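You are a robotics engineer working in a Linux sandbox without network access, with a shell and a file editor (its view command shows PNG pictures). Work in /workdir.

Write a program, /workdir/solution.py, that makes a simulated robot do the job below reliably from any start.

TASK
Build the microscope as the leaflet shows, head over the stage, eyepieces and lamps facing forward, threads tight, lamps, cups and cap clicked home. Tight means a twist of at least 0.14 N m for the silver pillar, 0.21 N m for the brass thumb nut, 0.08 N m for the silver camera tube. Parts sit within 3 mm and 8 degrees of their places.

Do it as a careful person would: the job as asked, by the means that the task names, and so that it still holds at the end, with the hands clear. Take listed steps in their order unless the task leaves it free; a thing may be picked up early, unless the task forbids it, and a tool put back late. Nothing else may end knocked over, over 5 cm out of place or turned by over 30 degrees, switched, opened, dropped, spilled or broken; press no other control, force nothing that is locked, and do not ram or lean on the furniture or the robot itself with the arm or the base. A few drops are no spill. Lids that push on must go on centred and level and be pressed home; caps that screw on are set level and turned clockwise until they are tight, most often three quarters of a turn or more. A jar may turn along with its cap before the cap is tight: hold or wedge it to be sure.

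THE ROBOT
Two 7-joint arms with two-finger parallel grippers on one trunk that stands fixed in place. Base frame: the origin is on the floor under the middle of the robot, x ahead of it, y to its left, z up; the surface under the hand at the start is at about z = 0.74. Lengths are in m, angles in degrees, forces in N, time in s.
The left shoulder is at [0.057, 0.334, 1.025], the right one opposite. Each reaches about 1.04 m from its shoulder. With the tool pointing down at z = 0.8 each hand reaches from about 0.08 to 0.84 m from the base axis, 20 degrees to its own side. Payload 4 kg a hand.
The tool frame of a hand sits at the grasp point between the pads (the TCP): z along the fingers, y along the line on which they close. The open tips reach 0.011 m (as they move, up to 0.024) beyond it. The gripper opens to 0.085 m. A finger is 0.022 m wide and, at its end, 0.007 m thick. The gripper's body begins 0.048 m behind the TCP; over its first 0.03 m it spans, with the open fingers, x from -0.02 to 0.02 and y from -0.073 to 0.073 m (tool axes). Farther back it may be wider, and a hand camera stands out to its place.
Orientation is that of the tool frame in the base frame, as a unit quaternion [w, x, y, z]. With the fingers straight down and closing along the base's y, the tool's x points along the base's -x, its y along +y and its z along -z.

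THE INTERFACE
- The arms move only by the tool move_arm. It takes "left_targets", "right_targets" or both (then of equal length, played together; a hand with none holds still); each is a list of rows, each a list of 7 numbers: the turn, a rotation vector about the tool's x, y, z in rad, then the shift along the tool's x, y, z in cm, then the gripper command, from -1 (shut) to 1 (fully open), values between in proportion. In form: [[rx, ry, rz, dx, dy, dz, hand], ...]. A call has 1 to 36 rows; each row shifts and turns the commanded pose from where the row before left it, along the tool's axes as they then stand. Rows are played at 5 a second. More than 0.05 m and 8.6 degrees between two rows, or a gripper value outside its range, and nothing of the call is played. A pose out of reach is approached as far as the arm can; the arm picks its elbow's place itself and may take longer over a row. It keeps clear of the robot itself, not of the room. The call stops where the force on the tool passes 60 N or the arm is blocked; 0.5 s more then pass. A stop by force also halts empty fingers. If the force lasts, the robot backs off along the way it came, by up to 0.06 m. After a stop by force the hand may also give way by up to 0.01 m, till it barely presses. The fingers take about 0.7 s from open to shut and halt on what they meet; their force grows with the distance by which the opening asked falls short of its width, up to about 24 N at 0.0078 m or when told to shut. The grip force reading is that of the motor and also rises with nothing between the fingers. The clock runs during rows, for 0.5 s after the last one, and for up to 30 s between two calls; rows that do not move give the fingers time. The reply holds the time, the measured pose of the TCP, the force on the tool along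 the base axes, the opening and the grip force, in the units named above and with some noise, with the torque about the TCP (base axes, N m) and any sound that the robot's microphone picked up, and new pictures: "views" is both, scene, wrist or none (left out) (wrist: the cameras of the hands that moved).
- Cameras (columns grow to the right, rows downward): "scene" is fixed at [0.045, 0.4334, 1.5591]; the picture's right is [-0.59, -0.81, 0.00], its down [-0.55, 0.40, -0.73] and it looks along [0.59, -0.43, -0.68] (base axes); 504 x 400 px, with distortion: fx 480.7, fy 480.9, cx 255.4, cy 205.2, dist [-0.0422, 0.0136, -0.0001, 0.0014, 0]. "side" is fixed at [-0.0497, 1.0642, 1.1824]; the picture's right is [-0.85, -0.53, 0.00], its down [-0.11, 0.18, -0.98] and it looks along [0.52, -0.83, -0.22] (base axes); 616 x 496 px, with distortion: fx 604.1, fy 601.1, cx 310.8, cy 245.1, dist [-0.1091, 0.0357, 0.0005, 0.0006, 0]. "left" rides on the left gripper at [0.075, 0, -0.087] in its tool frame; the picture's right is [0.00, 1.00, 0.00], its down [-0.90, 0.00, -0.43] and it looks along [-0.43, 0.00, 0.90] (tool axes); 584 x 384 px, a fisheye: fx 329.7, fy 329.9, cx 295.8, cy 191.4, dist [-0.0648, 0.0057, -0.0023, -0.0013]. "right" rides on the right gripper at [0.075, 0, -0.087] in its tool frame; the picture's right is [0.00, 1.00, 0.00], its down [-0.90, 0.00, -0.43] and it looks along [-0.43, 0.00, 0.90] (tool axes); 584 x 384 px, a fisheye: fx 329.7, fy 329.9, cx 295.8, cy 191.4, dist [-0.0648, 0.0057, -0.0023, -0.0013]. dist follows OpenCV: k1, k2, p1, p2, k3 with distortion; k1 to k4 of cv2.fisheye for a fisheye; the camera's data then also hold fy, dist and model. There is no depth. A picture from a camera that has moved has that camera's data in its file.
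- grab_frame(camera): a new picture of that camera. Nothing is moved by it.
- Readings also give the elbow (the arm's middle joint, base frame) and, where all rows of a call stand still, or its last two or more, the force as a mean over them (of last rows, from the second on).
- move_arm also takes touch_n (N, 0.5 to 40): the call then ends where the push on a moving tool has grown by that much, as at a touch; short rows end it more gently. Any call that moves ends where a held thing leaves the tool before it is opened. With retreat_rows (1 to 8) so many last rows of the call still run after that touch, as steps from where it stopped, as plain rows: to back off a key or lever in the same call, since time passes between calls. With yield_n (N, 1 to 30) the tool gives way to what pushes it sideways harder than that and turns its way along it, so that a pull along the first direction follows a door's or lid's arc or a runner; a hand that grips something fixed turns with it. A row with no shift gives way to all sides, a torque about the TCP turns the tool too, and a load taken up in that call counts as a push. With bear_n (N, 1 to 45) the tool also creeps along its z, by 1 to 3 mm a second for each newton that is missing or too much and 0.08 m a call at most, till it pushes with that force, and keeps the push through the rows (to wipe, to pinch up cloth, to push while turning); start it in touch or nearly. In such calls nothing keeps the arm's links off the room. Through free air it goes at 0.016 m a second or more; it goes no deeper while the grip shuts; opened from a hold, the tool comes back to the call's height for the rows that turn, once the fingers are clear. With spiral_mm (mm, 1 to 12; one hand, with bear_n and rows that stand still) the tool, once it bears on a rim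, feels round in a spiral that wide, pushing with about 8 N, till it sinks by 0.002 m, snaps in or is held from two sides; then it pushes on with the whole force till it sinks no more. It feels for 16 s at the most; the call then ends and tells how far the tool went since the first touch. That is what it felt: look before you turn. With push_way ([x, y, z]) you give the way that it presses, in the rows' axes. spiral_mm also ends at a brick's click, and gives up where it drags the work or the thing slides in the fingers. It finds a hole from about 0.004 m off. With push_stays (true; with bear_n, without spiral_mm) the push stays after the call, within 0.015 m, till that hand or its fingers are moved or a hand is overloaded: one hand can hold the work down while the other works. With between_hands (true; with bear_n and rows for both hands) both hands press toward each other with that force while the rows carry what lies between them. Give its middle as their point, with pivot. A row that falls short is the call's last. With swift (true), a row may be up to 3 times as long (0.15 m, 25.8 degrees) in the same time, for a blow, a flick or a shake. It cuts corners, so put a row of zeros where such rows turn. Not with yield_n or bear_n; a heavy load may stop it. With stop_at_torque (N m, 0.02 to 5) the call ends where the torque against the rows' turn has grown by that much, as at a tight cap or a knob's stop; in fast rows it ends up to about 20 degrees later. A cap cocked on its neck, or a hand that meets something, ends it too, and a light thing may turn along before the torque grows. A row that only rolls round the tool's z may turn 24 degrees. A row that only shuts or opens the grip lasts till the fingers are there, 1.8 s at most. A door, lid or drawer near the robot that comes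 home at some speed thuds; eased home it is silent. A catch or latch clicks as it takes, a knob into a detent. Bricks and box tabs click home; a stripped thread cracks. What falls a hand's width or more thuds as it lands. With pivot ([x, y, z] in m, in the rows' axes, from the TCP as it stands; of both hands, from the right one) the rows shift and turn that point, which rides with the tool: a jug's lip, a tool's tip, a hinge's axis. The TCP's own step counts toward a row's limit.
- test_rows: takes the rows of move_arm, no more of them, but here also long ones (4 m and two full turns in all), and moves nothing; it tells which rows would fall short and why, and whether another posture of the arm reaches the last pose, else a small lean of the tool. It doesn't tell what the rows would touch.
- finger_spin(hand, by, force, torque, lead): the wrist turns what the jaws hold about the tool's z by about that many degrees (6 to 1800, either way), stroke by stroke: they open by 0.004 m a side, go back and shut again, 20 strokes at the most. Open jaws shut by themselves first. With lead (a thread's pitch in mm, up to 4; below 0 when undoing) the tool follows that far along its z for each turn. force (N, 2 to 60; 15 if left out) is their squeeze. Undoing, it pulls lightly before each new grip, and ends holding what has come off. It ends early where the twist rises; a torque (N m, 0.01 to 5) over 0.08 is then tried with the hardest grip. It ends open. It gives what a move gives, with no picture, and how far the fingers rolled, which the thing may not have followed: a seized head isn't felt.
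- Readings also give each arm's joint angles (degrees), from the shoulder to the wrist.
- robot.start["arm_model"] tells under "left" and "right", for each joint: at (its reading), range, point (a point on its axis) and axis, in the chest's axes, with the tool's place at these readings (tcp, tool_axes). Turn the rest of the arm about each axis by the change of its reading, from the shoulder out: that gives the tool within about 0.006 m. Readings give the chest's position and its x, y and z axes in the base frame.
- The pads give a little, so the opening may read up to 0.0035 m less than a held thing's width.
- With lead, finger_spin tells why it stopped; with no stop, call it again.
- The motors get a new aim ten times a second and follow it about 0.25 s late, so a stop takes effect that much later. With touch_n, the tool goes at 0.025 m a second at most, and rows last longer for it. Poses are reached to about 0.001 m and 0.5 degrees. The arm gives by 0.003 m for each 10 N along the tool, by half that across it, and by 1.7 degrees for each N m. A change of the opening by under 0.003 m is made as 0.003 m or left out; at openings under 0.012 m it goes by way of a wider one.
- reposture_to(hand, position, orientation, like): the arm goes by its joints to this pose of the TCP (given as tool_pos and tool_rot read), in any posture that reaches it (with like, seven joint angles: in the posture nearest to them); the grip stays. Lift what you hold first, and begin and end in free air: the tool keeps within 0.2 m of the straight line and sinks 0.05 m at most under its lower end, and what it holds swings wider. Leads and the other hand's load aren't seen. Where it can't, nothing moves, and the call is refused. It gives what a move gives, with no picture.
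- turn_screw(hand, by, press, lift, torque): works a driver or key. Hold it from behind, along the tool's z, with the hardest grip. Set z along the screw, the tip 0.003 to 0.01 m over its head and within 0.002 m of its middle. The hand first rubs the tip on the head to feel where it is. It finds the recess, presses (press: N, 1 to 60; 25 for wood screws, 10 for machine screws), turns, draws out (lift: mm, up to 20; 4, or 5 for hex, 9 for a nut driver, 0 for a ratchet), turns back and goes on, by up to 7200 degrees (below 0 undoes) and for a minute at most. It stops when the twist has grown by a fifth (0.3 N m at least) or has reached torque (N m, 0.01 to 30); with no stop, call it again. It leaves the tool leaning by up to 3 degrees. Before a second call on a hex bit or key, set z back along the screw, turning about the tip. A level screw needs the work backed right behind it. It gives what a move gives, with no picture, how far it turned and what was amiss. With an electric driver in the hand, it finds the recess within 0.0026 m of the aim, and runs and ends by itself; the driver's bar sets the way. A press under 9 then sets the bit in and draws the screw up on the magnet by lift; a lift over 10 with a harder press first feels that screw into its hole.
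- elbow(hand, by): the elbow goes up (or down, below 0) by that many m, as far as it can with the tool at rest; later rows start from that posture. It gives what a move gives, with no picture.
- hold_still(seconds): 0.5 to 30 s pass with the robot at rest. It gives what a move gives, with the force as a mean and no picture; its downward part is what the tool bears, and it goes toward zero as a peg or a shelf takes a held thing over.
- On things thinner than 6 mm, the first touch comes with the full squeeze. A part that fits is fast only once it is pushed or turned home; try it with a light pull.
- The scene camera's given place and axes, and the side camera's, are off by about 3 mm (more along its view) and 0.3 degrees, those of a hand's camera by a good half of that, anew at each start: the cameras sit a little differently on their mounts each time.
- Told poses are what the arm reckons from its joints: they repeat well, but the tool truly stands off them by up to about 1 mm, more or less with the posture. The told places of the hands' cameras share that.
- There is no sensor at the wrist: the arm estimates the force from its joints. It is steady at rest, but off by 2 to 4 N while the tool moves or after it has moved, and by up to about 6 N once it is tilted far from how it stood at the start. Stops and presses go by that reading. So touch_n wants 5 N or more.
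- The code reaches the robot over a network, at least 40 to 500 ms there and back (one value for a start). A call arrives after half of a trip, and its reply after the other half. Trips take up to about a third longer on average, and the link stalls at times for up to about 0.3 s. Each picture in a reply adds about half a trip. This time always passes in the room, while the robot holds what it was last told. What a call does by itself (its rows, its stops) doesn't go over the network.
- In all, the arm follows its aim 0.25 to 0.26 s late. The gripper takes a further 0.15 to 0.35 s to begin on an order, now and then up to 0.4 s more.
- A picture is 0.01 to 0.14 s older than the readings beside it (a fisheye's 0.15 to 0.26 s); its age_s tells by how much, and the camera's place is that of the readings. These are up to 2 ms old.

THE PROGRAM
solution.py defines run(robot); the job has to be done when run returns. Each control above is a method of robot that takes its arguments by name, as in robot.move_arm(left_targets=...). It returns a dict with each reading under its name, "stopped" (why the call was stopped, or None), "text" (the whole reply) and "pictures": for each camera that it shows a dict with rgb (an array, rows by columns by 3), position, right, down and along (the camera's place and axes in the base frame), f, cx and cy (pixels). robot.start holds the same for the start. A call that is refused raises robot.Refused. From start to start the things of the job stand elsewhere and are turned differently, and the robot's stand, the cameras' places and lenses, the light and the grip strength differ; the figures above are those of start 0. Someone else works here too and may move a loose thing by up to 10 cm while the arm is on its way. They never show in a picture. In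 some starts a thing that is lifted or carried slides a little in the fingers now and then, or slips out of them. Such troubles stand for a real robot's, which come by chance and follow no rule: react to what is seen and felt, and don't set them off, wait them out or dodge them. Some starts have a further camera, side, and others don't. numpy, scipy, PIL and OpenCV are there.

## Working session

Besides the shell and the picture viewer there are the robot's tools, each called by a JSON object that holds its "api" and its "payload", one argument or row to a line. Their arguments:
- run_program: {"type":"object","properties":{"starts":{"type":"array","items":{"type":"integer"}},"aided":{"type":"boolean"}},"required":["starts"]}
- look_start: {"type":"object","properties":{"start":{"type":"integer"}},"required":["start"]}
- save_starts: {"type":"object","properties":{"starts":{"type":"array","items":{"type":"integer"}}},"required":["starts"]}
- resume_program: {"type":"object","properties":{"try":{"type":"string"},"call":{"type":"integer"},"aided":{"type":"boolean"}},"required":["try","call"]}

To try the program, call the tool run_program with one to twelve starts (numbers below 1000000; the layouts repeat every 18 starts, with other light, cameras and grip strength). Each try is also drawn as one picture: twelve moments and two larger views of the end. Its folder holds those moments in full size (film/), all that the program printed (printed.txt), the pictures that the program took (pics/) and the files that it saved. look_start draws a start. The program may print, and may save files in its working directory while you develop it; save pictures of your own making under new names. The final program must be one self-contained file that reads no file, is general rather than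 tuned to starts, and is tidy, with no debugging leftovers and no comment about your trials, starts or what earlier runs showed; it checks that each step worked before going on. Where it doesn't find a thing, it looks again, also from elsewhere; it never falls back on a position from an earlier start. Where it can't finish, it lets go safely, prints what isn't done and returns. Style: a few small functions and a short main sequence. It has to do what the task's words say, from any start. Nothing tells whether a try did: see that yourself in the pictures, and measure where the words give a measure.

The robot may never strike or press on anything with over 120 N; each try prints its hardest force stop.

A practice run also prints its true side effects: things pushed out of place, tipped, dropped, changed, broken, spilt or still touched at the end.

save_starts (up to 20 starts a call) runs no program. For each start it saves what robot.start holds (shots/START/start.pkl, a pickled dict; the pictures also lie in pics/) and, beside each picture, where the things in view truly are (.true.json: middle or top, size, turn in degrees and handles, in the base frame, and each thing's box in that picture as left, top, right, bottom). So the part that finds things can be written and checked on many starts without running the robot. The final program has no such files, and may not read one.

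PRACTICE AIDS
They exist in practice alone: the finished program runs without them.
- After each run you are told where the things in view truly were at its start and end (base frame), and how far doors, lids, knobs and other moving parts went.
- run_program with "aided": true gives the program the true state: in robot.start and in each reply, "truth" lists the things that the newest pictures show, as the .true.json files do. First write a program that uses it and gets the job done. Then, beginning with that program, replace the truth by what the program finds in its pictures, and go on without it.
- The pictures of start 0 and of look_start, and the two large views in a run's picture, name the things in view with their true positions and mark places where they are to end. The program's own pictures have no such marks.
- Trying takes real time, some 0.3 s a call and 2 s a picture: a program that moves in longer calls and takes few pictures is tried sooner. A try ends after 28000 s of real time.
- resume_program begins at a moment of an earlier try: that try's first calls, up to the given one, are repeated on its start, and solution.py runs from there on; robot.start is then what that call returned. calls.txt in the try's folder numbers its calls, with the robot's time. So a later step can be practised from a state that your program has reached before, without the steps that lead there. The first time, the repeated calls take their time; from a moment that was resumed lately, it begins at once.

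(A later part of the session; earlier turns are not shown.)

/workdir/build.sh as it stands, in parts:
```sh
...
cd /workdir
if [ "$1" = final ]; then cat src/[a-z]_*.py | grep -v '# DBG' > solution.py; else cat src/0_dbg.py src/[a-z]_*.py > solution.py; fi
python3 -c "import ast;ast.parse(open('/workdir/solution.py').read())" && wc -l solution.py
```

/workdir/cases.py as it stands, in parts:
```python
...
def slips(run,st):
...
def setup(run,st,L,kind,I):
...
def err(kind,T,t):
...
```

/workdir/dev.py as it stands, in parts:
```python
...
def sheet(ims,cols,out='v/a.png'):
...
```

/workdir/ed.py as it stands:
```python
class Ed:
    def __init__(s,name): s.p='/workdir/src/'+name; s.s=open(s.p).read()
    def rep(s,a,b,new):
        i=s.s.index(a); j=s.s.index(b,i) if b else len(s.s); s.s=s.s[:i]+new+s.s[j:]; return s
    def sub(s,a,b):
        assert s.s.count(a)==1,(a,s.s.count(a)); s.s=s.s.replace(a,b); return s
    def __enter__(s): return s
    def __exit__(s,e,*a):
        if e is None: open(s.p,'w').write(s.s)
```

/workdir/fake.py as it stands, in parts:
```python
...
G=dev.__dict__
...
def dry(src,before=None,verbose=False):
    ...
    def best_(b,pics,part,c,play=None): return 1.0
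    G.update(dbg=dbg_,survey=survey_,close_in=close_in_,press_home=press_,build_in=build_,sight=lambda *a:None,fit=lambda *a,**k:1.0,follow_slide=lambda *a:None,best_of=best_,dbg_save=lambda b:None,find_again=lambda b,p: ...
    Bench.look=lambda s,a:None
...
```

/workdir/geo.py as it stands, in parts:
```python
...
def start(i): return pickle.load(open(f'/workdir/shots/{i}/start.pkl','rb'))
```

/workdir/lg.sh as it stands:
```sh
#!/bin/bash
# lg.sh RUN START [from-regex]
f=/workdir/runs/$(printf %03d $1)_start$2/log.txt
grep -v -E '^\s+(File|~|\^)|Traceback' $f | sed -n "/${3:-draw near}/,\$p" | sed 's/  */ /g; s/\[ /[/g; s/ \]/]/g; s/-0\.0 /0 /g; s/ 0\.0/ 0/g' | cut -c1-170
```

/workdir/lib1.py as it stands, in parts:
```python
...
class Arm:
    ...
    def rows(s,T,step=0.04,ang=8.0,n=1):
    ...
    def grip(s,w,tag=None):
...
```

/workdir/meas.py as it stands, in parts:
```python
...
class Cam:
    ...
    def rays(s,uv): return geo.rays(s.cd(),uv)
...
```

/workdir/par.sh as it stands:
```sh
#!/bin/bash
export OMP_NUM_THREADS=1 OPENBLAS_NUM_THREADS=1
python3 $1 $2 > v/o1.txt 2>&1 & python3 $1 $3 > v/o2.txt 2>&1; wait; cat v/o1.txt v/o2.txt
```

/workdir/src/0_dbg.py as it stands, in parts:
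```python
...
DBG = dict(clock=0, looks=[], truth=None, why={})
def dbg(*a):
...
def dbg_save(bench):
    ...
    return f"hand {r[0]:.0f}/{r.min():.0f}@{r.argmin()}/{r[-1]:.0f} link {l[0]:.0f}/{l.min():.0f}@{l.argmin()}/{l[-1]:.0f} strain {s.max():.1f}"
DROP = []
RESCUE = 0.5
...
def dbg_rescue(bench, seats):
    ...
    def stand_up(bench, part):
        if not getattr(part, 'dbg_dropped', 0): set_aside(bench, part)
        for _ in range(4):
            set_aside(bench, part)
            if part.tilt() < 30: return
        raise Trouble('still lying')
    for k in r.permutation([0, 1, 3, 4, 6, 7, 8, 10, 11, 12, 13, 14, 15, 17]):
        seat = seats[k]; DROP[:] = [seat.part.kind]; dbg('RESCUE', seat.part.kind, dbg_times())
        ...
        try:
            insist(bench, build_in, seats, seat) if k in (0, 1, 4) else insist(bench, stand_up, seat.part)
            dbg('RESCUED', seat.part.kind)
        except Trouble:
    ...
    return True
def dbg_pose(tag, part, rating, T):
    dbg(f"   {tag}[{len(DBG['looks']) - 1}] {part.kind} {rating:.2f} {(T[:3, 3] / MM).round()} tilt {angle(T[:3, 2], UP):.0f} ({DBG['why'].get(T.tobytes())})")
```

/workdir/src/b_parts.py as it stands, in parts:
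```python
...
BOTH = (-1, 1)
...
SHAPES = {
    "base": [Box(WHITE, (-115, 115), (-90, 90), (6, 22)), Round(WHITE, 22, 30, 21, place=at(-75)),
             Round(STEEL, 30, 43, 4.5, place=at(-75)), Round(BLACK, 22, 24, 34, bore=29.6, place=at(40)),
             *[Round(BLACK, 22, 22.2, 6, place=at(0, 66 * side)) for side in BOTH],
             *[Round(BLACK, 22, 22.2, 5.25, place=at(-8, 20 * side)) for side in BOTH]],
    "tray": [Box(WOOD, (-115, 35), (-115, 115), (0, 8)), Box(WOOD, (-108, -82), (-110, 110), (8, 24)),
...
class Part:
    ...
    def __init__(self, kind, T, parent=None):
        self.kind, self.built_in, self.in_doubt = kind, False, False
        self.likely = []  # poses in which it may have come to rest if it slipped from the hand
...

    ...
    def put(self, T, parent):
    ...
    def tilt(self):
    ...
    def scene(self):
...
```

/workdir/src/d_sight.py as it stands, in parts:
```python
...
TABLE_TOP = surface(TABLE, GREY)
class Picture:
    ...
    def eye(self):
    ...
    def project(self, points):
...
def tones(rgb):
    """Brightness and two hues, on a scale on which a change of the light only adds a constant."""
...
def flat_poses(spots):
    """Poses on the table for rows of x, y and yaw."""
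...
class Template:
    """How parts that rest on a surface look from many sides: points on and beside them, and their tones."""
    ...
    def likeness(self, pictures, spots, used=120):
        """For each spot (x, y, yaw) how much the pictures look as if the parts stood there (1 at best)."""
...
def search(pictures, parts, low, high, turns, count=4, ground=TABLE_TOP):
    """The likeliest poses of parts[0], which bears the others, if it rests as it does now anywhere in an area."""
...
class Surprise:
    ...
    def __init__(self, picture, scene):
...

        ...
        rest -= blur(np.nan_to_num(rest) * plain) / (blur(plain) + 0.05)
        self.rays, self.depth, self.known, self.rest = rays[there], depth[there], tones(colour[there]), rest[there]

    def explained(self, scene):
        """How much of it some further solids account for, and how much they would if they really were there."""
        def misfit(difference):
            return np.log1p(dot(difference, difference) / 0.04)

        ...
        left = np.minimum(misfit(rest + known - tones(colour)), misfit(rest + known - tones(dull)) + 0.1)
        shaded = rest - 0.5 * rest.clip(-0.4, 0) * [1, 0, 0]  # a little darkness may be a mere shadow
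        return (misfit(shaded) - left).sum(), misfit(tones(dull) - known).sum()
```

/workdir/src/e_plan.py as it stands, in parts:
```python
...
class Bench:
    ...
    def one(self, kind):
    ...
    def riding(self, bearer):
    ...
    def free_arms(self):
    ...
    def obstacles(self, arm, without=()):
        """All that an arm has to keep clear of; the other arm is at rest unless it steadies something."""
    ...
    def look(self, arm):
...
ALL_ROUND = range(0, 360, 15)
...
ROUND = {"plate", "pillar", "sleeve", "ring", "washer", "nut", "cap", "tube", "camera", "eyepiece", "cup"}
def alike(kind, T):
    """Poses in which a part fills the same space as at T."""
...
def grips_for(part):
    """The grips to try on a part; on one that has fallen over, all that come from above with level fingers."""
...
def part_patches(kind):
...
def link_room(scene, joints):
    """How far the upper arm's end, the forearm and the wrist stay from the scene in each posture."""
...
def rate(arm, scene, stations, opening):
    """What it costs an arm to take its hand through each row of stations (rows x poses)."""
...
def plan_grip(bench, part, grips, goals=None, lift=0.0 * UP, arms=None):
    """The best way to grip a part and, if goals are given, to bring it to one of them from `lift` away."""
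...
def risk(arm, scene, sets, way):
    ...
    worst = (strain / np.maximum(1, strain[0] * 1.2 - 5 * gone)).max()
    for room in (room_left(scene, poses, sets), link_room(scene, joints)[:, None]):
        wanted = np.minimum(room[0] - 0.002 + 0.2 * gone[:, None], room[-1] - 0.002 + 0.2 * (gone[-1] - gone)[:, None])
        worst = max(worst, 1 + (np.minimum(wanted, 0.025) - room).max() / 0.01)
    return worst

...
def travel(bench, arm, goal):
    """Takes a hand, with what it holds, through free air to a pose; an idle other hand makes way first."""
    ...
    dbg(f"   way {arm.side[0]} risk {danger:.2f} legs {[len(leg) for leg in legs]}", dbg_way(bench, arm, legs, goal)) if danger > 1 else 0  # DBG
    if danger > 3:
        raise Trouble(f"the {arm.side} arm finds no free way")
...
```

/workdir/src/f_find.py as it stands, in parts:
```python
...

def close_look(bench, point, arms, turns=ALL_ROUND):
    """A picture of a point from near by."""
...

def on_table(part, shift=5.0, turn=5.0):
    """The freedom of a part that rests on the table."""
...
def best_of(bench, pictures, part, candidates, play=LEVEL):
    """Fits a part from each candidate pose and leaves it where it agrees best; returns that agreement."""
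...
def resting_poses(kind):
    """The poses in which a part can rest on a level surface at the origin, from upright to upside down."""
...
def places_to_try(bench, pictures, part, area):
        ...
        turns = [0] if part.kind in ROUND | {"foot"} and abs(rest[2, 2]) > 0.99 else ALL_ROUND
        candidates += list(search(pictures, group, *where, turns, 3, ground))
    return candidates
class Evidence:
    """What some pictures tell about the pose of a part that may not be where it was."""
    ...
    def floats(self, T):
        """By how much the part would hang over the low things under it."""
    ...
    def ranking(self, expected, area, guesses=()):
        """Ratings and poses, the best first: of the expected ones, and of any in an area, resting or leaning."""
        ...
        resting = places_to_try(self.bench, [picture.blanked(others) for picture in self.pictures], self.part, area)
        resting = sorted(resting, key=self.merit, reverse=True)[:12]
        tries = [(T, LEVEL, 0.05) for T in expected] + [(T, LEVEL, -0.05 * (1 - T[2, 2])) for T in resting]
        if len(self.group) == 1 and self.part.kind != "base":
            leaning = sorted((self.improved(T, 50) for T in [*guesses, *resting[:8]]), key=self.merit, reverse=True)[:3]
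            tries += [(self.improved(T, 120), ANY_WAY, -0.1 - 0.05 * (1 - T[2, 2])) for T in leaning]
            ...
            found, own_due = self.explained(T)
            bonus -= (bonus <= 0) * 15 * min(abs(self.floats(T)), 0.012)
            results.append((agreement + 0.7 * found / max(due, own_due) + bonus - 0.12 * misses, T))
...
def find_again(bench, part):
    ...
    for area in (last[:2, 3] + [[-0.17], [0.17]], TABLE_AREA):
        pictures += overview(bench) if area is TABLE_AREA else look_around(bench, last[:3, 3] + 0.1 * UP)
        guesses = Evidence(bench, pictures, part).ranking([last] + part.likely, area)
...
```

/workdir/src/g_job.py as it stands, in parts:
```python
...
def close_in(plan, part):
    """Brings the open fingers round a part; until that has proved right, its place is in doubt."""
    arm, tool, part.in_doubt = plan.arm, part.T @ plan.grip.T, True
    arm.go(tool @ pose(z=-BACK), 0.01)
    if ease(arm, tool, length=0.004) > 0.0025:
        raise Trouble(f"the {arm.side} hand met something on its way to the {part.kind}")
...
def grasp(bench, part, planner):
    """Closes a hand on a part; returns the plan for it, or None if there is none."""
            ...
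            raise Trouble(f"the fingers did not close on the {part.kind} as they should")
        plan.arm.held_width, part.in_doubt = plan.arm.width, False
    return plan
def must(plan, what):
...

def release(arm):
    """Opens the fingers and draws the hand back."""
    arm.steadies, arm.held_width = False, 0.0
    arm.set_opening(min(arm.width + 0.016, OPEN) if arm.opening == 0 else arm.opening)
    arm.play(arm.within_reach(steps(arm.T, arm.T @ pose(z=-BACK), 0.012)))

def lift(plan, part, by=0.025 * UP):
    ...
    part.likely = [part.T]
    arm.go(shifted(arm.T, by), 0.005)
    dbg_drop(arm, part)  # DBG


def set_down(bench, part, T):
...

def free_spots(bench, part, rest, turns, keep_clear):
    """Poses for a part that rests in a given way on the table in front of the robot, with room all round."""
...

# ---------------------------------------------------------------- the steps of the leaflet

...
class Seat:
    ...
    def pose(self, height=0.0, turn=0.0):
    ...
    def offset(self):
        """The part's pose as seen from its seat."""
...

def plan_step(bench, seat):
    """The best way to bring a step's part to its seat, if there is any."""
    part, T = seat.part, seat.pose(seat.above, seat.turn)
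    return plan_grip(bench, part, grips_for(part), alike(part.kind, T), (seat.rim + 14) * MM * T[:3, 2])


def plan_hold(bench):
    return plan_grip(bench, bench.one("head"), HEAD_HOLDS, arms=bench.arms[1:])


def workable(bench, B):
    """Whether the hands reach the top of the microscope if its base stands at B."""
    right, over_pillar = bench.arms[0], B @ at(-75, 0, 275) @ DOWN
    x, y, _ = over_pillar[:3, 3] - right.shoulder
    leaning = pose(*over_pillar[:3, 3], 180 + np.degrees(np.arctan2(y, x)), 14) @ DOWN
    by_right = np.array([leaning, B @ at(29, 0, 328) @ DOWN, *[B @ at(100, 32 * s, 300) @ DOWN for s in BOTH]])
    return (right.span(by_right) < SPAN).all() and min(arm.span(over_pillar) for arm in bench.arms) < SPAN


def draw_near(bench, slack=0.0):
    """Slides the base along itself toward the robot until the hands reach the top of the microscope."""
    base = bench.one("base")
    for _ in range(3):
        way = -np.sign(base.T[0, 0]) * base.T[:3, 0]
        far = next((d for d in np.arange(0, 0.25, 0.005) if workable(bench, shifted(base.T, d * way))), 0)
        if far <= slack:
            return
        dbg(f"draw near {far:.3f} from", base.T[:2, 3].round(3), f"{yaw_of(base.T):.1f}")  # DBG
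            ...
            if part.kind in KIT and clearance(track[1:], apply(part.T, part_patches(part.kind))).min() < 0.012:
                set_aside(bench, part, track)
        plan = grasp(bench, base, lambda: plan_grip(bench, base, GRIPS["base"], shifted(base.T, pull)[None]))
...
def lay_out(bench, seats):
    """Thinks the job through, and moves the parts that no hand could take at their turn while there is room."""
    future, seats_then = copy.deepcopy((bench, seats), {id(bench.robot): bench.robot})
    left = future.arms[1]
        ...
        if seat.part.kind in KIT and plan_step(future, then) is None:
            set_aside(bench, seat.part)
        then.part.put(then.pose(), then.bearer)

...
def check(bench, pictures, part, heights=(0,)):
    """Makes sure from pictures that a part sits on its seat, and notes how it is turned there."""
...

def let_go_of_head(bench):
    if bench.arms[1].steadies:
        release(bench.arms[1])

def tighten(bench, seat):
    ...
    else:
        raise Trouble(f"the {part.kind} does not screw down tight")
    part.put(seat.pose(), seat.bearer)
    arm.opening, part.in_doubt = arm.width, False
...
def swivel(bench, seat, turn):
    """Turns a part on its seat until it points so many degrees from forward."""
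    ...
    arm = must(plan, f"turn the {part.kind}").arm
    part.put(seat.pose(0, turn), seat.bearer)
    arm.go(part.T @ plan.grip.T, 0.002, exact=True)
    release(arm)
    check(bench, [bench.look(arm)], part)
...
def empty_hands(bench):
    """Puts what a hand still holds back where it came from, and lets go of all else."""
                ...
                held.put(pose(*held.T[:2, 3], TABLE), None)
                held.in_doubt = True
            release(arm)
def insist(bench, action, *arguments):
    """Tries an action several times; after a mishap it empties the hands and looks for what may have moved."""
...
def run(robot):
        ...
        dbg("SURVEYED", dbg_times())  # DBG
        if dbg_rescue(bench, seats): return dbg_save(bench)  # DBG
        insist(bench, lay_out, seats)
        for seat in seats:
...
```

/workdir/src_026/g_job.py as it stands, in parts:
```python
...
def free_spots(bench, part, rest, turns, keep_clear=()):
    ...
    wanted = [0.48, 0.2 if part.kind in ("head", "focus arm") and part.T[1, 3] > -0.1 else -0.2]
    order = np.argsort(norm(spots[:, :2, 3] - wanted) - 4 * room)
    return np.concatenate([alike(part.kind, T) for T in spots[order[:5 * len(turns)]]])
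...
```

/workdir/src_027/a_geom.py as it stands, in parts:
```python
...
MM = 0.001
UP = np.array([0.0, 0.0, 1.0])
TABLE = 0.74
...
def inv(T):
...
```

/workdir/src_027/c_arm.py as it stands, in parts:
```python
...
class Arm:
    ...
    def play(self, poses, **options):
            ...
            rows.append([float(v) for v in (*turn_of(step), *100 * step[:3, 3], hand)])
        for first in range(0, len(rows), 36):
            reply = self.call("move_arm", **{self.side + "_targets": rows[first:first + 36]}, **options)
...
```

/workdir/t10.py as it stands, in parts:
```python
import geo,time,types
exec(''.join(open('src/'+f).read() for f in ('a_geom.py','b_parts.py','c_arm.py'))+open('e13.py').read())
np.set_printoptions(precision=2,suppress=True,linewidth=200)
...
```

```bash
cd /workdir && python3 - <<'E'
from ed import Ed
with Ed('d_sight.py') as e:
    e.sub("""        self.rays, self.depth, self.known, self.rest = rays[there], depth[there], tones(colour[there]), rest[there]
""","""        self.rays, self.depth, self.known, self.rest = rays[there], depth[there], tones(colour[there]), rest[there]
        apart = clearance(scene[1:], self.eye + (self.depth[:, None] * self.rays)[:, None])
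        self.unshaded = self.rest.copy()  # beside a known thing, some darkness may be its shadow
        self.unshaded[:, 0] -= (apart > 0.0005) * (1 - apart / 0.02).clip(0) * self.rest[:, 0].clip(-0.3, 0)
""")
    e.sub("""        shaded = rest - 0.5 * rest.clip(-0.4, 0) * [1, 0, 0]  # a little darkness may be a mere shadow
        return (misfit(shaded) - left).sum(), misfit(tones(dull) - known).sum()""","""        return (misfit(self.unshaded[near[on]]) - left).sum(), misfit(tones(dull) - known).sum()""")
with Ed('f_find.py') as e:
    e.sub("bonus -= (bonus <= 0) * 15 * min(abs(self.floats(T)), 0.012)","bonus -= (bonus <= 0) * 10 * min(abs(self.floats(T)), 0.012)")
E
time ./par.sh t40.py "27:111 27:109" "27:116 26:105 26:107 27:118:lamp"
```

```text
111 21 tube | 0.17 tilt 90 at [653. 602. 754.] || -0.05 tilt 90 at [670. 567. 754.] (0.32 -407/877 -0.05) ; -0.07 tilt 90 at [622. 568. 754.] (0.29 -401/875 -0.05) 8s
111 50 cup | 0.67 tilt 75 at [ 828. -432.  756.] || 0.67 tilt 0 at [ 825. -427.  740.] (0.37 641/1049 -0.00) ; 0.56 tilt 180 at [ 828. -427.  756.] (0.30 436/1091 0.05) 11s
111 80 focus arm | 1.17 d 1 tilt 0/0 || 0.67 d 1 tilt 0/0 (0.56 892/10627 0.05) ; 0.12 d 15 tilt 35/0 (0.18 801/8277 -0.13) 27s
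111 94 pillar | 0.49 d 14 tilt 90/94 || 0.32 d 4 tilt 90/94 (0.32 507/1736 -0.17) ; 0.32 d 10 tilt 94/94 (0.28 584/1866 -0.17) 18s
111 126 camera | 0.95 d 1 tilt 90/90 || 0.78 d 1 tilt 90/90 (0.48 1699/3367 -0.05) ; 0.45 d 22 tilt 90/90 (0.34 916/4023 -0.05) 16s
111 193 nut | 1.27 d 1 tilt 0/1 || 0.98 d 0 tilt 0/1 (0.61 1065/2033 -0.00) ; 0.74 d 3 tilt 157/1 (0.58 1136/2008 -0.23) 13s
111 206 lamp | 1.03 d 1 tilt 90/92 || 0.94 d 2 tilt 90/92 (0.58 869/1494 -0.05) ; 0.62 d 7 tilt 80/92 (0.38 767/1424 -0.12) 40s
109 31 tube | 0.84 tilt 0 at [828. 230. 740.] || 0.94 tilt 0 at [831. 228. 740.] (0.49 980/1544 -0.00) ; 0.46 tilt 0 at [829. 222. 740.] (0.19 532/1368 -0.00) 9s
109 45 cap | 1.04 tilt 90 at [ 738. -496.  748.] || 1.06 tilt 90 at [ 738. -496.  748.] (0.65 296/450 -0.05) ; 0.93 tilt 0 at [ 742. -503.  740.] (0.50 273/392 -0.00) 12s
109 140 lamp | 0.82 d 2 tilt 97/97 || 0.72 d 1 tilt 98/97 (0.46 804/1215 -0.16) ; 0.37 d 11 tilt 80/97 (0.14 532/1399 -0.04) 37s
116 19 ring | 0.79 d 1 tilt 15/15 || 0.83 d 1 tilt 15/15 (0.56 478/895 -0.10) ; 0.67 d 5 tilt 0/15 (0.39 360/699 -0.08) 7s
116 28 clip | 0.49 d 27 tilt 84/39 || 0.45 d 2 tilt 38/39 (0.50 46/359 -0.14) ; 0.24 d 6 tilt 23/39 (0.33 17/342 -0.12) 34s
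116 37 tube | 0.85 tilt 0 at [683. 168. 740.] || 0.90 tilt 0 at [684. 171. 740.] (0.45 1100/1714 -0.00) ; 0.69 tilt 24 at [679. 153. 746.] (0.41 1008/1855 -0.11) 10s
116 56 camera | 1.07 d 1 tilt 0/0 || 1.02 d 1 tilt 0/0 (0.50 2516/3788 0.05) ; 0.64 d 7 tilt 17/0 (0.29 2597/3856 -0.12) 17s
116 70 eyepiece | 0.85 d 1 tilt 89/90 || 0.89 d 1 tilt 89/90 (0.63 320/721 -0.05) ; 0.59 d 23 tilt 89/90 (0.48 166/730 -0.05) 16s
116 78 pillar | 0.57 d 34 tilt 90/90 || 0.45 d 35 tilt 90/90 (0.26 381/1014 -0.05) ; 0.33 d 49 tilt 90/90 (0.22 262/1066 -0.05) 14s
116 134 focus arm | 1.07 d 1 tilt 0/0 || 0.57 d 1 tilt 0/0 (0.50 176/8906 0.05) ; -0.03 d 68 tilt 58/0 (0.09 107/1982 -0.14) 28s
116 148 lamp | 0.91 d 2 tilt 90/92 || 0.71 d 2 tilt 90/92 (0.60 302/856 -0.12) ; 0.49 d 3 tilt 76/92 (0.34 260/854 -0.04) 39s
116 156 head | 0.69 d 1 tilt 0/0 || 0.56 d 0 tilt 0/0 (0.39 2950/12072 -0.00) ; 0.04 d 41 tilt 0/0 (0.10 -886/10214 -0.00) 25s
105 81 washer | 1.62 d 1 tilt 0/0 || 0.89 d 1 tilt 0/0 (0.54 401/786 -0.00) ; 0.73 d 1 tilt 15/0 (0.50 413/781 -0.14) 5s
107 81 nut | 1.06 d 1 tilt 0/1 || 1.11 d 1 tilt 0/1 (0.63 1423/2054 -0.00) ; 0.83 d 2 tilt 180/1 (0.45 1351/1981 -0.10) 12s
118 68 lamp | 0.87 d 2 tilt 58/60 || 0.87 d 1 tilt 60/60 (0.58 1094/1794 -0.13) ; 0.63 d 10 tilt 76/60 (0.37 911/1518 -0.16) 33s
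118 112 lamp | 1.07 d 1 tilt 76/76 || 0.92 d 1 tilt 76/76 (0.46 1140/1913 0.05) ; 0.58 d 3 tilt 90/76 (0.28 967/1879 -0.05) 29s
real	4m33.437s
user	7m37.327s
sys	0m8.994s
```

```bash
cd /workdir && ./lg.sh 27 111 'RESCUE tube' | grep -v -E 'sight|way|!' | head -24; cat > t41.py <<'E'
from cases import *
L,S=slips(27,111); kind,I=S[0]
b,part,pics,t,origin=setup(27,111,L,kind,I)
ims=[cv2.resize(p.raw[:,:,::-1],(438,288)) for p in pics[:6]]
sheet(ims,3)
print([(p.eye*1000).round() for p in pics[:6]])
E
python3 t41.py
```

```text
127 RESCUE tube (wall 156 cpu 31)
127 set aside tube
127 plan tube left cost 0.6 tilt 15 z [0.25 07 -0.97] x [0.93 0.25 0.26]
147 grasp w 28.8 of 29.0 F [-0.5 -0.4 2.3]
149 DROP tube 45
155 TROUBLE a part slipped out of the left hand
164 find_again tube [0.756 0.414 0.74] (wall 184 cpu 32)
183 tube [0.637 0.554 0.754] 93 tilt 90 [0.31 0.24 0.18]
201 tube [0.63 0.599 0.788] -180 tilt 180 [0.13 0.1 0.1]
201 tube [0.63 0.598 0.784] 180 tilt 179 [0.15 0.14 0.14]
243 tube [0.87 0.639 0.788] -180 tilt 180 [0.25 0.22 0.22]
285 tube [0.851 0.65 0.754] 106 tilt 90 [0.2 0.15 0.15]
285 tube [0.854 0.652 0.751] 114 tilt 86 [0.28 0.27 0.25]
285 set aside tube
285 TROUBLE no hand can take the tube where it is
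295 set aside tube
295 TROUBLE no hand can take the tube where it is
303 set aside tube
303 TROUBLE no hand can take the tube where it is
311 set aside tube
311 TROUBLE no hand can take the tube where it is
319 set aside tube
319 TROUBLE no hand can take the tube where it is
319 LOST tube
[array([ 757.,  410., 1040.]), array([ 760.,  414., 1040.]), array([ 758.,  417., 1040.]), array([670., 516., 938.]), array([698., 616., 938.]), array([672., 643., 938.])]
```

View /workdir/v/a.png

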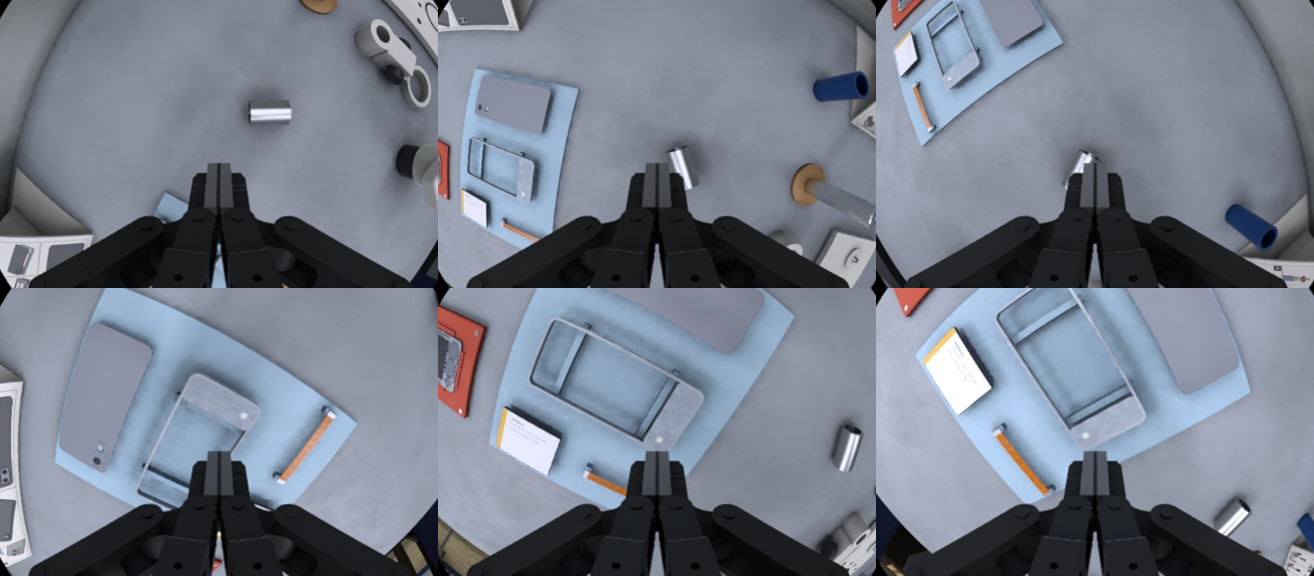

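```bash
cd /workdir && cat >> t41.py <<'E'
for k,(u,v) in zip((0,1,2,4,5),((270,111),(681-438,167),(1084-876,165),(848-438,447-288),(1232-876,518-288))):
    p=pics[k]; g=np.stack(np.meshgrid(np.arange(.4,1,.002),np.arange(.1,.8,.002),[.754]),-1).reshape(-1,3); d=norm(p.project(g)-np.array([u,v])/.75); print(L[I[k]]['clock'],g[d.argmin()]*1000)
E
python3 t41.py
```

```text
[array([ 757.,  410., 1040.]), array([ 760.,  414., 1040.]), array([ 758.,  417., 1040.]), array([670., 516., 938.]), array([698., 616., 938.]), array([672., 643., 938.])]
171.7 [712. 372. 754.]
177.2 [714. 376. 754.]
182.8 [720. 380. 754.]
197.7 [714. 374. 754.]
200.7 [714. 374. 754.]
```

```bash
cd /workdir && cat > t41.py <<'E'
from cases import *
L,S=slips(27,111); kind,I=S[0]
b,part,pics,t,origin=setup(27,111,L,kind,I); last=part.T
E=Evidence(b,pics[:3],part)
R=E.ranking([last,origin],last[:2,3]+[[-.17],[.17]])
for r,T in R[:8]: print(f'{r:.2f}',err(kind,T,None),DBG['why'][T.tobytes()])
part.put(pose(0.6,0,TABLE)@resting_poses(kind)[1],None)
tm=Template([part],TABLE_TOP)
sp=np.array([(x,y,a) for x in np.arange(.704,.725,.002) for y in np.arange(.364,.385,.002) for a in range(0,360,5)])
for P in (pics[:1],pics[1:2],pics[:3],pics[4:6]):
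    l=tm.likeness(P,sp); print(l.max(),sp[l.argmax()])
T=flat_poses(sp[l.argmax()][None])[0]@inv(tm.origin)@part.T
print(E.explained(T),best_of(b,pics[:3],part,[T]))
E
python3 t41.py
```

```text
0.17 tilt 90 at [653. 602. 754.] 0.37 -57/251 -0.05
0.10 tilt 41 at [641. 230. 750.] 0.19 7/115 -0.11
0.08 tilt 93 at [657. 602. 757.] 0.36 -45/245 -0.15
0.04 tilt 0 at [736. 372. 740.] 0.18 -69/356 -0.00
0.01 tilt 90 at [646. 554. 754.] 0.31 -90/260 -0.05
-0.00 tilt 10 at [729. 378. 741.] 0.22 -57/367 -0.11
-0.02 tilt 90 at [745. 603. 754.] 0.25 -83/269 -0.05
-0.07 tilt 0 at [625. 255. 740.] 0.09 -59/146 -0.00
0.4704747994740804 [ 0.72  0.38 35.  ]
0.2987578899014932 [ 0.72  0.38 40.  ]
0.4892289548025916 [ 0.72  0.38 35.  ]
0.5464550371017051 [ 0.71  0.38 30.  ]
   tube [0.69 0.37 0.75] 32 tilt 90 [0.34]
[ 71.07 241.13] 0.3438794527281676
```

```bash
cd /workdir && cat >> t41.py <<'E'
part.put(pose(0.6,0,TABLE)@resting_poses(kind)[1],None); T0=part.T
t0=time.process_time()
C=search(pics[:3],[part],*(last[:2,3]+[[-.17],[.17]]),ALL_ROUND,10); print(time.process_time()-t0)
for T in C:
    F=T@inv(T0)@tm.origin; print((F[:2,3]*1000).round(),round(yaw_of(F)),tm.likeness(pics[:3],np.array([[*F[:2,3],yaw_of(F)]])),E.explained(T))
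E
python3 t41.py | tail -11
```

```text
2.447373056
[658. 576.] -86 [0.5] [-38.28 247.28]
[644. 581.] 90 [0.47] [-93.62 255.87]
[744. 576.] -90 [0.47] [-84.99 268.75]
[621. 576.] 120 [0.47] [-97.14 263.07]
[716. 378.] 37 [0.49] [145.5  247.89]
[643. 576.] -83 [0.45] [-73.16 247.21]
[728. 576.] -90 [0.45] [-82.99 270.42]
[742. 581.] 90 [0.45] [-97.87 279.57]
[645. 564.] 176 [0.45] [ -7.51 251.45]
[720. 581.] 98 [0.43] [-108.37  280.14]
```

```bash
cd /workdir && python3 - <<'E'
from ed import Ed
with Ed('f_find.py') as e:
    e.sub("candidates += list(search(pictures, group, *where, turns, 3, ground))","candidates += list(search(pictures, group, *where, turns, 8 if ground is TABLE_TOP else 3, ground))")
    e.sub("""        resting = sorted(resting, key=self.merit, reverse=True)[:12]
""","""        resting = sorted(resting, key=self.merit, reverse=True)[:12]
        if self.part.kind == "pillar":  # its thin stud is easily overlooked
            resting += [T @ at(z=148, pitch=180) for T in resting[:3] if T[2, 2] < 0.5]
""")
    e.rep('def close_look(','def on_table(','''def close_look(bench, point, arms, turns=ALL_ROUND, back=0.1):
    """A picture of a point from near by."""
    aims = np.array([pose(*point, turn, tilt) @ DOWN @ pose(z=-back - further)
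                     for further in (0, 0.06, 0.12) for tilt in (0, 35, 20, 50) for turn in turns])
    dislike = 0.4 * (np.arange(len(aims)) // len(turns))
    costs = [rate(arm, bench.obstacles(arm), aims[:, None], 0.0) + dislike for arm in arms]
    which, k = np.unravel_index(np.argmin(costs), np.shape(costs))
    if np.isinf(costs[which][k]):
        return []
    arms[which].opening = 0.0
    travel(bench, arms[which], aims[k])
    return [bench.look(arms[which])]


def look_around(bench, point, back=0.1):
    """Pictures of a point from up to three sides."""
    return [picture for first in (60, 150, 240)
            for picture in close_look(bench, point, bench.free_arms(), range(first, first + 75, 15), back)]


''')
    e.sub("look_around(bench, last[:3, 3] + 0.1 * UP)","look_around(bench, last[:3, 3], 0.2)")
E
time ./par.sh t40.py "27:111:tube,pillar" "27:116:pillar,clip"
```

```text
111 21 tube | 0.88 tilt 90 at [693. 361. 754.] || 0.86 tilt 90 at [734. 387. 754.] (0.53 166/308 -0.05) ; 0.81 tilt 90 at [693. 362. 754.] (0.47 168/304 -0.05) 9s
111 94 pillar | 0.68 d 4 tilt 90/94 || 0.33 d 4 tilt 90/94 (0.32 507/1736 -0.17) ; 0.33 d 9 tilt 94/94 (0.29 588/1848 -0.17) 17s
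116 28 clip | 0.49 d 27 tilt 84/39 || 0.23 d 55 tilt 84/39 (0.49 -26/68 -0.16) ; 0.22 d 30 tilt 87/39 (0.30 29/311 -0.14) 38s
116 78 pillar | 0.74 d 3 tilt 90/90 || 0.78 d 2 tilt 90/90 (0.45 486/880 -0.05) ; 0.71 d 9 tilt 90/90 (0.41 455/863 -0.07) 15s
real	0m54.178s
user	1m18.383s
sys	0m3.645s
```

```bash
cd /workdir && python3 - <<'E'
from ed import Ed
with Ed('g_job.py') as e:
    e.rep('def free_spots(','# ---------------------------------------------------------------- the steps','''def free_spots(bench, part, rest, keep_clear):
    """Roomy places on both sides for a part that rests in a given way; if it lies, its top points to the robot."""
    scene = bench.scene(bench.riding(part))[1:] + list(keep_clear)
    scene += [solid for T in part.bad_spots for solid in placed(SHAPES[part.kind], T)]
    turns = [0] if part.kind in ROUND else yaw_of(bench.one("base").T) + np.arange(0, 360, 45)
    if rest[2, 2] < 0.9:
        turns = np.array([180, 140, 220]) - np.degrees(np.arctan2(rest[1, 2], rest[0, 2]))
    grid = np.array(list(itertools.product(np.arange(0.36, 0.7, 0.04), np.arange(-0.38, 0.4, 0.04), turns)))
    spots, outline = flat_poses(grid) @ rest, part_patches(part.kind).reshape(-1, 3)[::3]
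    room = clearance(scene, np.array([apply(T, outline) for T in spots]), enough=0.07)
    order = np.argsort(norm(abs(grid[:, :2]) - [0.48, 0.2]) - 4 * room + 0.05 * (grid[:, 2] != turns[0]))
    sides = [spots[order][(room[order] > 0.015) & (grid[order, 1] * side > 0)][:8 + len(turns)] for side in BOTH]
    return [T for pair in itertools.zip_longest(*sides) for T in pair if T is not None]


def plan_aside(bench, part, suits, keep_clear):
    """The best way to a free spot: upright rather than lying, and one that suits the next step rather than any."""
    for upright in (True, False):
        rests = [T for T in resting_poses(part.kind) if (T[2, 2] > 0.9) == upright and T[2, 2] > -0.7]
        spots = [T for row in zip(*[free_spots(bench, part, rest, keep_clear) for rest in rests]) for T in row]
        for choice in (filter(suits, spots[:24]), spots):
            goals = [pose for T in itertools.islice(choice, 8) for pose in alike(part.kind, T)]
            plan = goals and plan_grip(bench, part, grips_for(part), np.array(goals), 0.025 * UP)
            if plan:
                return plan
    return None


def set_aside(bench, part, suits=lambda T: True, keep_clear=()):
    """Moves a part to a free spot where it is easy to take, and stands it up as far as one grip allows."""
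    dbg("set aside", part.kind)  # DBG
    plan = grasp(bench, part, lambda: plan_aside(bench, part, suits, keep_clear))
    lift(must(plan, f"take the {part.kind} where it is"), part)
    dbg("   to", (plan.goal[:3, 3] / MM).round(), f"tilt {angle(plan.goal[:3, 2], UP):.0f}")  # DBG
    part.bad_spots.append(plan.goal)
    set_down(bench, part, plan.goal)
    part.bad_spots.pop()


''')
    e.rep('def plan_step(','def plan_hold(','''def plan_step(bench, seat):
    """The best way to bring a step's part to its seat, if there is any; a fallen clip or lamp may go in askew."""
    part, T = seat.part, seat.pose(seat.above, seat.turn)
    grips, lead_in = grips_for(part), (seat.rim + 14) * MM * T[:3, 2]
    plan = plan_grip(bench, part, grips, alike(part.kind, T), lead_in)
    if plan is None and part.kind in ("clip", "lamp") and part.tilt() > 30:
        turns = np.sign(seat.place[1, 3]) * np.arange(-30, 121 if part.kind == "clip" else 330, 30)
        plan = plan_grip(bench, part, grips, np.array([seat.pose(0, turn) for turn in turns]), lead_in)
    return plan


def imagined(bench, steps):
    """Copies of the bench and of steps on it, to try things out in thought."""
    return copy.deepcopy((bench, steps), {id(bench.robot): bench.robot})


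def suiting(bench, seat):
    """A test of whether a step could be done with its part at a given pose, and the hands as they are now."""
    def test(T):
        seat.part.put(T, None)
        return plan_step(bench, seat) is not None

    bench, seat = imagined(bench, seat)
    return test


''')
    e.sub("set_aside(bench, part, track)","set_aside(bench, part, keep_clear=track)")
    e.sub("future, seats_then = copy.deepcopy((bench, seats), {id(bench.robot): bench.robot})","future, seats_then = imagined(bench, seats)")
    e.sub("            set_aside(bench, seat.part)\n","            set_aside(bench, seat.part, suiting(future, then))\n")
    e.sub("""            let_go_of_head(bench)
            set_aside(bench, part)
""","""            suits = suiting(bench, seat)
            let_go_of_head(bench)
            set_aside(bench, part, suits)
""")
    e.sub("""    for _ in range(4):
        if seat.steady:""","""    for _ in range(6):
        if seat.steady:""")
    e.sub("""    arm, tool, part.in_doubt = plan.arm, part.T @ plan.grip.T, True
""","""    arm, tool, part.in_doubt = plan.arm, part.T @ plan.grip.T, True
    part.misses.append(part.T)
""")
    e.sub("plan.arm.held_width, part.in_doubt = plan.arm.width, False","plan.arm.held_width, part.in_doubt, part.misses = plan.arm.width, False, []")
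    e.rep("""    else:
        raise Trouble(f"the {part.kind} does not screw down tight")""","    release(arm)\n    check(bench, [bench.look(arm)], part)\n\n\ndef swivel","""    else:
        part.built_in, seat.screwed = False, 0.0
    arm.opening, part.in_doubt, part.misses = arm.width, False, []
    if not part.built_in:
        if part.kind == "tube" and part.has_fallen:  # its two ends look alike, but only one has a thread
            part.put(part.T @ at(z=48, pitch=180), None)
        raise Trouble(f"the {part.kind} does not screw down tight")
    part.put(seat.pose(), seat.bearer)
""")
    e.sub("""    part.put(seat.pose(0, turn), seat.bearer)
    arm.go(part.T @ plan.grip.T, 0.002, exact=True)
""","""    now = yaw_of(seat.offset())
    arm.play([seat.pose(0, way) @ plan.grip.T for way in np.linspace(now, turn, 2 + int(abs(turn - now)))[1:]])
    part.put(seat.pose(0, turn), seat.bearer)
    arm.go(part.T @ plan.grip.T, 0.002, exact=True)
""")
    e.sub("""    for _ in range(4):
        if abs(yaw_of(seat.offset())) < play:
            return
        swivel(bench, seat, 0)
""","""    for _ in range(8):
        now = yaw_of(seat.offset())
        if abs(now) < play:
            return
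        swivel(bench, seat, now - np.clip(now, -45, 45))
""")
    e.sub("held.in_doubt = True","held.in_doubt = held.has_fallen = True")
with Ed('b_parts.py') as e:
    e.sub("self.kind, self.built_in, self.in_doubt = kind, False, False","self.kind, self.built_in, self.in_doubt, self.has_fallen = kind, False, False, False")
with Ed('e_plan.py') as e:
    e.sub("for room in (room_left(scene, poses, sets), link_room(scene, joints)[:, None]):","for room, scale in ((room_left(scene, poses, sets), 0.01), (link_room(scene, joints)[:, None], 0.02)):")
    e.sub("(np.minimum(wanted, 0.025) - room).max() / 0.01)","(np.minimum(wanted, 0.025) - room).max() / scale)")
    e.sub("    if danger > 3:","    if danger > (6 if goal is arm.rest else 3):")
with Ed('c_arm.py') as e:
    e.sub("""        for first in range(0, len(rows), 36):""","""        dbg_rows(self, rows)  # DBG
        for first in range(0, len(rows), 36):""")
with Ed('g_job.py') as e:
    e.sub("""    arm.go(shifted(arm.T, by), 0.005)
    dbg_drop(arm, part)  # DBG
""","""    dbg_drop(arm, part)  # DBG
    arm.go(shifted(arm.T, by), 0.005)
""")
    e.sub("        if dbg_rescue(bench, seats): return dbg_save(bench)  # DBG\n","")
    e.sub("""            insist(bench, build_in, seats, seat)
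""","""            if dbg_step(bench, seats, seat): continue  # DBG
            insist(bench, build_in, seats, seat)
""")
with Ed('0_dbg.py') as e:
    e.rep('DROP = []','def dbg_pose(','''DROPS, SKEWS = 0.3, 0.15
def dbg_drop(arm, part):
    r = DBG.setdefault('rng', np.random.default_rng(int(abs(sum(arm.robot.start['left_tool_pos'])) * 1e4) + int(DBG['clock'] * 10)))
    if getattr(part, 'dbg_dropped', 0): return
    part.dbg_dropped, u = 1, r.uniform()
    if u < DROPS:
        DBG['drop'] = [arm.side, int(r.integers(3, 11))]; dbg('DROP', part.kind, 'after rows', DBG['drop'][1])
    elif u < DROPS + SKEWS:
        d = np.array([r.choice([-1, 1]) * r.uniform(1, 2.2), r.uniform(-1, 1), 0]); dbg('SKEW', part.kind, d.round(1))
        part.put(shifted(part.T, (d[0] * np.cross(arm.T[:3, 1], UP) + d[1] * arm.T[:3, 1]) * MM), arm)
def dbg_rows(arm, rows):
    if DBG.get('drop') and DBG['drop'][0] == arm.side:
        k = DBG['drop'][1]; DBG['drop'][1] -= len(rows)
        if k < len(rows):
            DBG['drop'] = None; rows += [[0.0] * 6 + [-1.0] for _ in range(max(k + 9 - len(rows), 4))]
            for row in rows[k:k + 4]: row[6] = min(2 * (arm.width + 0.012) / OPEN - 1, 1.0)
def dbg_step(bench, seats, seat):
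    if not DROPS: return False
    try: insist(bench, build_in, seats, seat)
    except Trouble:
        dbg('LOST', seat.part.kind); seat.part.in_doubt = False
        if seat.part.kind in ('pillar', 'sleeve', 'ring', 'focus arm', 'nut', 'head'): raise
        with contextlib.suppress(Trouble): empty_hands(bench)
    return True
''')
E
sed -n '/^def tighten/,/^def centre_ring/p' src/g_job.py; sed -i "s/follow_slide=lambda \*a:None,/DROPS=0,SKEWS=0,/" fake.py; time ./par.sh fake.py "0 1 2 3 5 6 25:101" "7 8 10 12 14 16 26:105"
```

```text
def tighten(bench, seat):
    """Screws a part down from above until a second try turns it no further."""
    part, whole_thread = seat.part, 360 * seat.above / seat.lead
    upright = [grip for grip in GRIPS[part.kind] if grip.T[2, 2] < -0.999]
    plan = must(reach_for(bench, part, lambda: plan_grip(bench, part, upright)), f"turn the {part.kind}")
    arm = plan.arm
    close_in(plan, part)
    for _ in range(int(whole_thread / 720) + 5):
        reply = arm.call("finger_spin", hand=arm.side, by=720, force=30, torque=seat.twist, lead=seat.lead)
        dbg("   spin", reply["fingers rolled"], (reply["stopped"] or "")[:30], f"z {arm.T[2, 3] / MM:.1f}")  # DBG
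        seat.screwed += reply["fingers rolled"]
        if reply["fingers rolled"] < 12 and "torque asked" in reply["text"] and seat.screwed > 0.4 * whole_thread:
            break
    else:
        part.built_in, seat.screwed = False, 0.0
    arm.opening, part.in_doubt, part.misses = arm.width, False, []
    if not part.built_in:
        if part.kind == "tube" and part.has_fallen:  # its two ends look alike, but only one has a thread
            part.put(part.T @ at(z=48, pitch=180), None)
        raise Trouble(f"the {part.kind} does not screw down tight")
    part.put(seat.pose(), seat.bearer)
    release(arm)
    check(bench, [bench.look(arm)], part)


def swivel(bench, seat, turn):
    """Turns a part on its seat until it points so many degrees from forward."""
    part = seat.part
    grips = RING_HOLDS if part.kind == "focus arm" else GRIPS[part.kind]
    plan = grasp(bench, part, lambda: plan_grip(bench, part, grips, seat.pose(0, turn)[None]))
    arm = must(plan, f"turn the {part.kind}").arm
    now = yaw_of(seat.offset())
    arm.play([seat.pose(0, way) @ plan.grip.T for way in np.linspace(now, turn, 2 + int(abs(turn - now)))[1:]])
    part.put(seat.pose(0, turn), seat.bearer)
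    arm.go(part.T @ plan.grip.T, 0.002, exact=True)
    release(arm)
    check(bench, [bench.look(arm)], part)
    dbg("  aligned", part.kind, dbg_off(seat.pose(), part.T))  # DBG


def align(bench, seat, play=4.0):
    """Turns a clip or a lamp in its socket until it faces forward."""
    for _ in range(8):
        now = yaw_of(seat.offset())
        if abs(now) < play:
            return
        swivel(bench, seat, now - np.clip(now, -45, 45))
    raise Trouble(f"the {seat.part.kind} does not face forward")


def centre_ring(bench, seat):
Still running in the background as job /tmp/bash_jobs.1000/bb786284f6c3 (pid 7749).
```

```bash
cd /workdir && cat v/o1.txt v/o2.txt | cut -c1-400
```

```text
== 0 clock 1753 calls 576 cpu 48 | : set aside tube | The microscope is built.
== 1 clock 1769 calls 583 cpu 52 | : set aside nut | : set aside eyepiece | : set aside tube | The microscope is built.
== 2 clock 1739 calls 555 cpu 63 | : set aside tube | The microscope is built.
== 3 clock 1768 calls 571 cpu 39 | : set aside tube | The microscope is built.
== 5 clock 1685 calls 536 cpu 38 | : set aside tube | The microscope is built.
== 6 clock 1820 calls 611 cpu 59 | : set aside head | : set aside tube | The microscope is built.
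== 25:101 clock 1709 calls 544 cpu 69 | : set aside tube | tube: way r risk 2.31 legs [2, 15, 13, 2] hand 12/12@4/27 link 30/30@0/30 strain 0.5 | The microscope is built.
== 7 clock 1747 calls 572 cpu 75 | : set aside head | : set aside tube | The microscope is built.
== 8 clock 1639 calls 510 cpu 35 | The microscope is built.
== 10 clock 1721 calls 562 cpu 38 | : set aside cup | : set aside tube | The microscope is built.
== 12 clock 1940 calls 939 cpu 581 | : set aside head | : set aside tube | head: set aside head | head: TROUBLE no hand can bring the head to its place | Stopped, because no hand can bring the head to its place. Not done: fitting the head, fitting the tube, fitting the camera, fitting the eyepiece, fitt
== 14 clock 1739 calls 561 cpu 56 | : set aside tube | The microscope is built.
== 16 clock 1737 calls 560 cpu 35 | : set aside cap | : set aside tube | The microscope is built.
== 26:105 clock 1759 calls 580 cpu 60 | : set aside eyepiece | : set aside tube | focus arm: way l risk 2.27 legs [2] hand 15/8@1/10 link 30/30@0/30 strain 0.1 | focus arm: way l risk 2.29 legs [1, 9, 6, 1] hand 10/10@0/30 link 30/30@0/30 strain 0.1 | The microscope is built.
```

```bash
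cd /workdir && cat > t42.py <<'E'
from fake import *
import fake
def sa(bench,part,suits=None,keep_clear=()):
    if part.kind!='head': return
    print('base',bench.one('base').T[:2,3],yaw_of(bench.one('base').T),'head',part.T[:2,3],yaw_of(part.T))
    S=free_spots(bench,part,np.eye(4),())
    for T in S: t0=time.process_time(); ok=suits(T); print((T[:2,3]*1000).round(),round(yaw_of(T)),ok,ok and plan_grip(bench,part,grips_for(part),T[None],0.025*UP) is not None,end=' | ')
    sys.exit()
G['set_aside']=sa
dry('12')
E
python3 t42.py
```

```text
base [ 0.58 -0.1 ] -177.25621989343054 head [0.83 0.14] -82.12499738089554
[ 360. -180.] -177 True False | [440. 220.] -177 True False | [ 360. -220.] -177 True False | [440. 180.] -177 True False | [ 360. -140.] -177 True False | [440. 260.] -177 True False | [ 360. -100.] -177 True False | [440. 140.] -177 True False | [ 360. -180.] -87 True False | [400. 220.] -177 True False | [ 360. -180.] -42 True False | [400. 180.] -177 True False | [ 360. -180.] 93 True False | [480. 260.] -177 True False | [ 360. -180.] 48 True False | [440. 220.] 48 True False | [ 360. -180.] 138 True False | [440. 220.] 3 True False | [ 360. -180.] 3 True False | [440. 220.] 138 True False | [ 360. -180.] -132 True True | [440. 220.] 93 True False | [ 360. -220.] -87 True False | [440. 220.] -42 True False | [ 360. -220.] -42 True False | [440. 220.] -87 True False | [ 360. -220.] -132 True True | [440. 220.] -132 True True | [ 360. -220.] 3 True False | [440. 180.] 48 True False | [ 360. -220.] 138 True False | [440. 180.] -132 True True | 
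```

```bash
cd /workdir && python3 - <<'E'
from ed import Ed
with Ed('g_job.py') as e:
    e.sub(" - 4 * room + 0.05 * (grid[:, 2] != turns[0]))"," - 4 * room)")
    e.sub("[:8 + len(turns)] for side in BOTH]","[:4 + 3 * len(turns)] for side in BOTH]")
    e.rep('def plan_aside(','def set_aside(','''def plan_aside(bench, part, suits, keep_clear):
    """The best way to a free spot: upright rather than lying, and one that suits the next step rather than any."""
    grips, plans = grips_for(part), []
    for low, high in ((0.9, 2), (-0.7, 0.9)):
        spots = [alike(part.kind, T) for rest in resting_poses(part.kind) if low < rest[2, 2] <= high
                 for T in free_spots(bench, part, rest, keep_clear)]
        while spots and len(plans) < 8 and (plan := plan_grip(bench, part, grips, np.concatenate(spots), 0.025 * UP)):
            if suits(plan.goal):
                return plan
            plans.append(plan)
            spots = [poses for poses in spots if abs(poses - plan.goal).max((1, 2)).min() > 0.07]
        if plans:
            return plans[0]
    return None


''')
E
time ./par.sh fake.py "12 6 1" "7 10 16" | cut -c1-300
```

```text
== 12 clock 1295 calls 493 cpu 80 | : set aside head | : set aside tube | tube: way r risk 2.51 legs [1, 11, 14, 2] hand 30/11@20/30 link 30/-17@25/-5 strain 0.1 | tube: way r risk 4.15 legs [2, 20, 19, 2] hand 19/-6@10/27 link 8/-24@8/30 strain 0.3 | tube: TROUBLE the right arm finds no free way | 
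== 6 clock 1823 calls 618 cpu 61 | : set aside head | : set aside tube | The microscope is built.
== 1 clock 1770 calls 583 cpu 59 | : set aside nut | : set aside eyepiece | : set aside tube | The microscope is built.
== 7 clock 1796 calls 621 cpu 103 | : set aside head | : set aside tube | head: way l risk 3.49 legs [20] hand 30/-3@18/7 link 30/30@0/30 strain 3.5 | head: TROUBLE the left arm finds no free way | head: way l risk 3.78 legs [20] hand 30/-3@15/7 link 30/30@0/30 strain 3.8 | head: way l risk 4.04 leg
== 10 clock 1751 calls 579 cpu 43 | : set aside cup | : set aside tube | The microscope is built.
== 16 clock 1737 calls 560 cpu 41 | : set aside cap | : set aside tube | The microscope is built.
real	3m21.956s
user	6m21.780s
sys	0m6.467s
```

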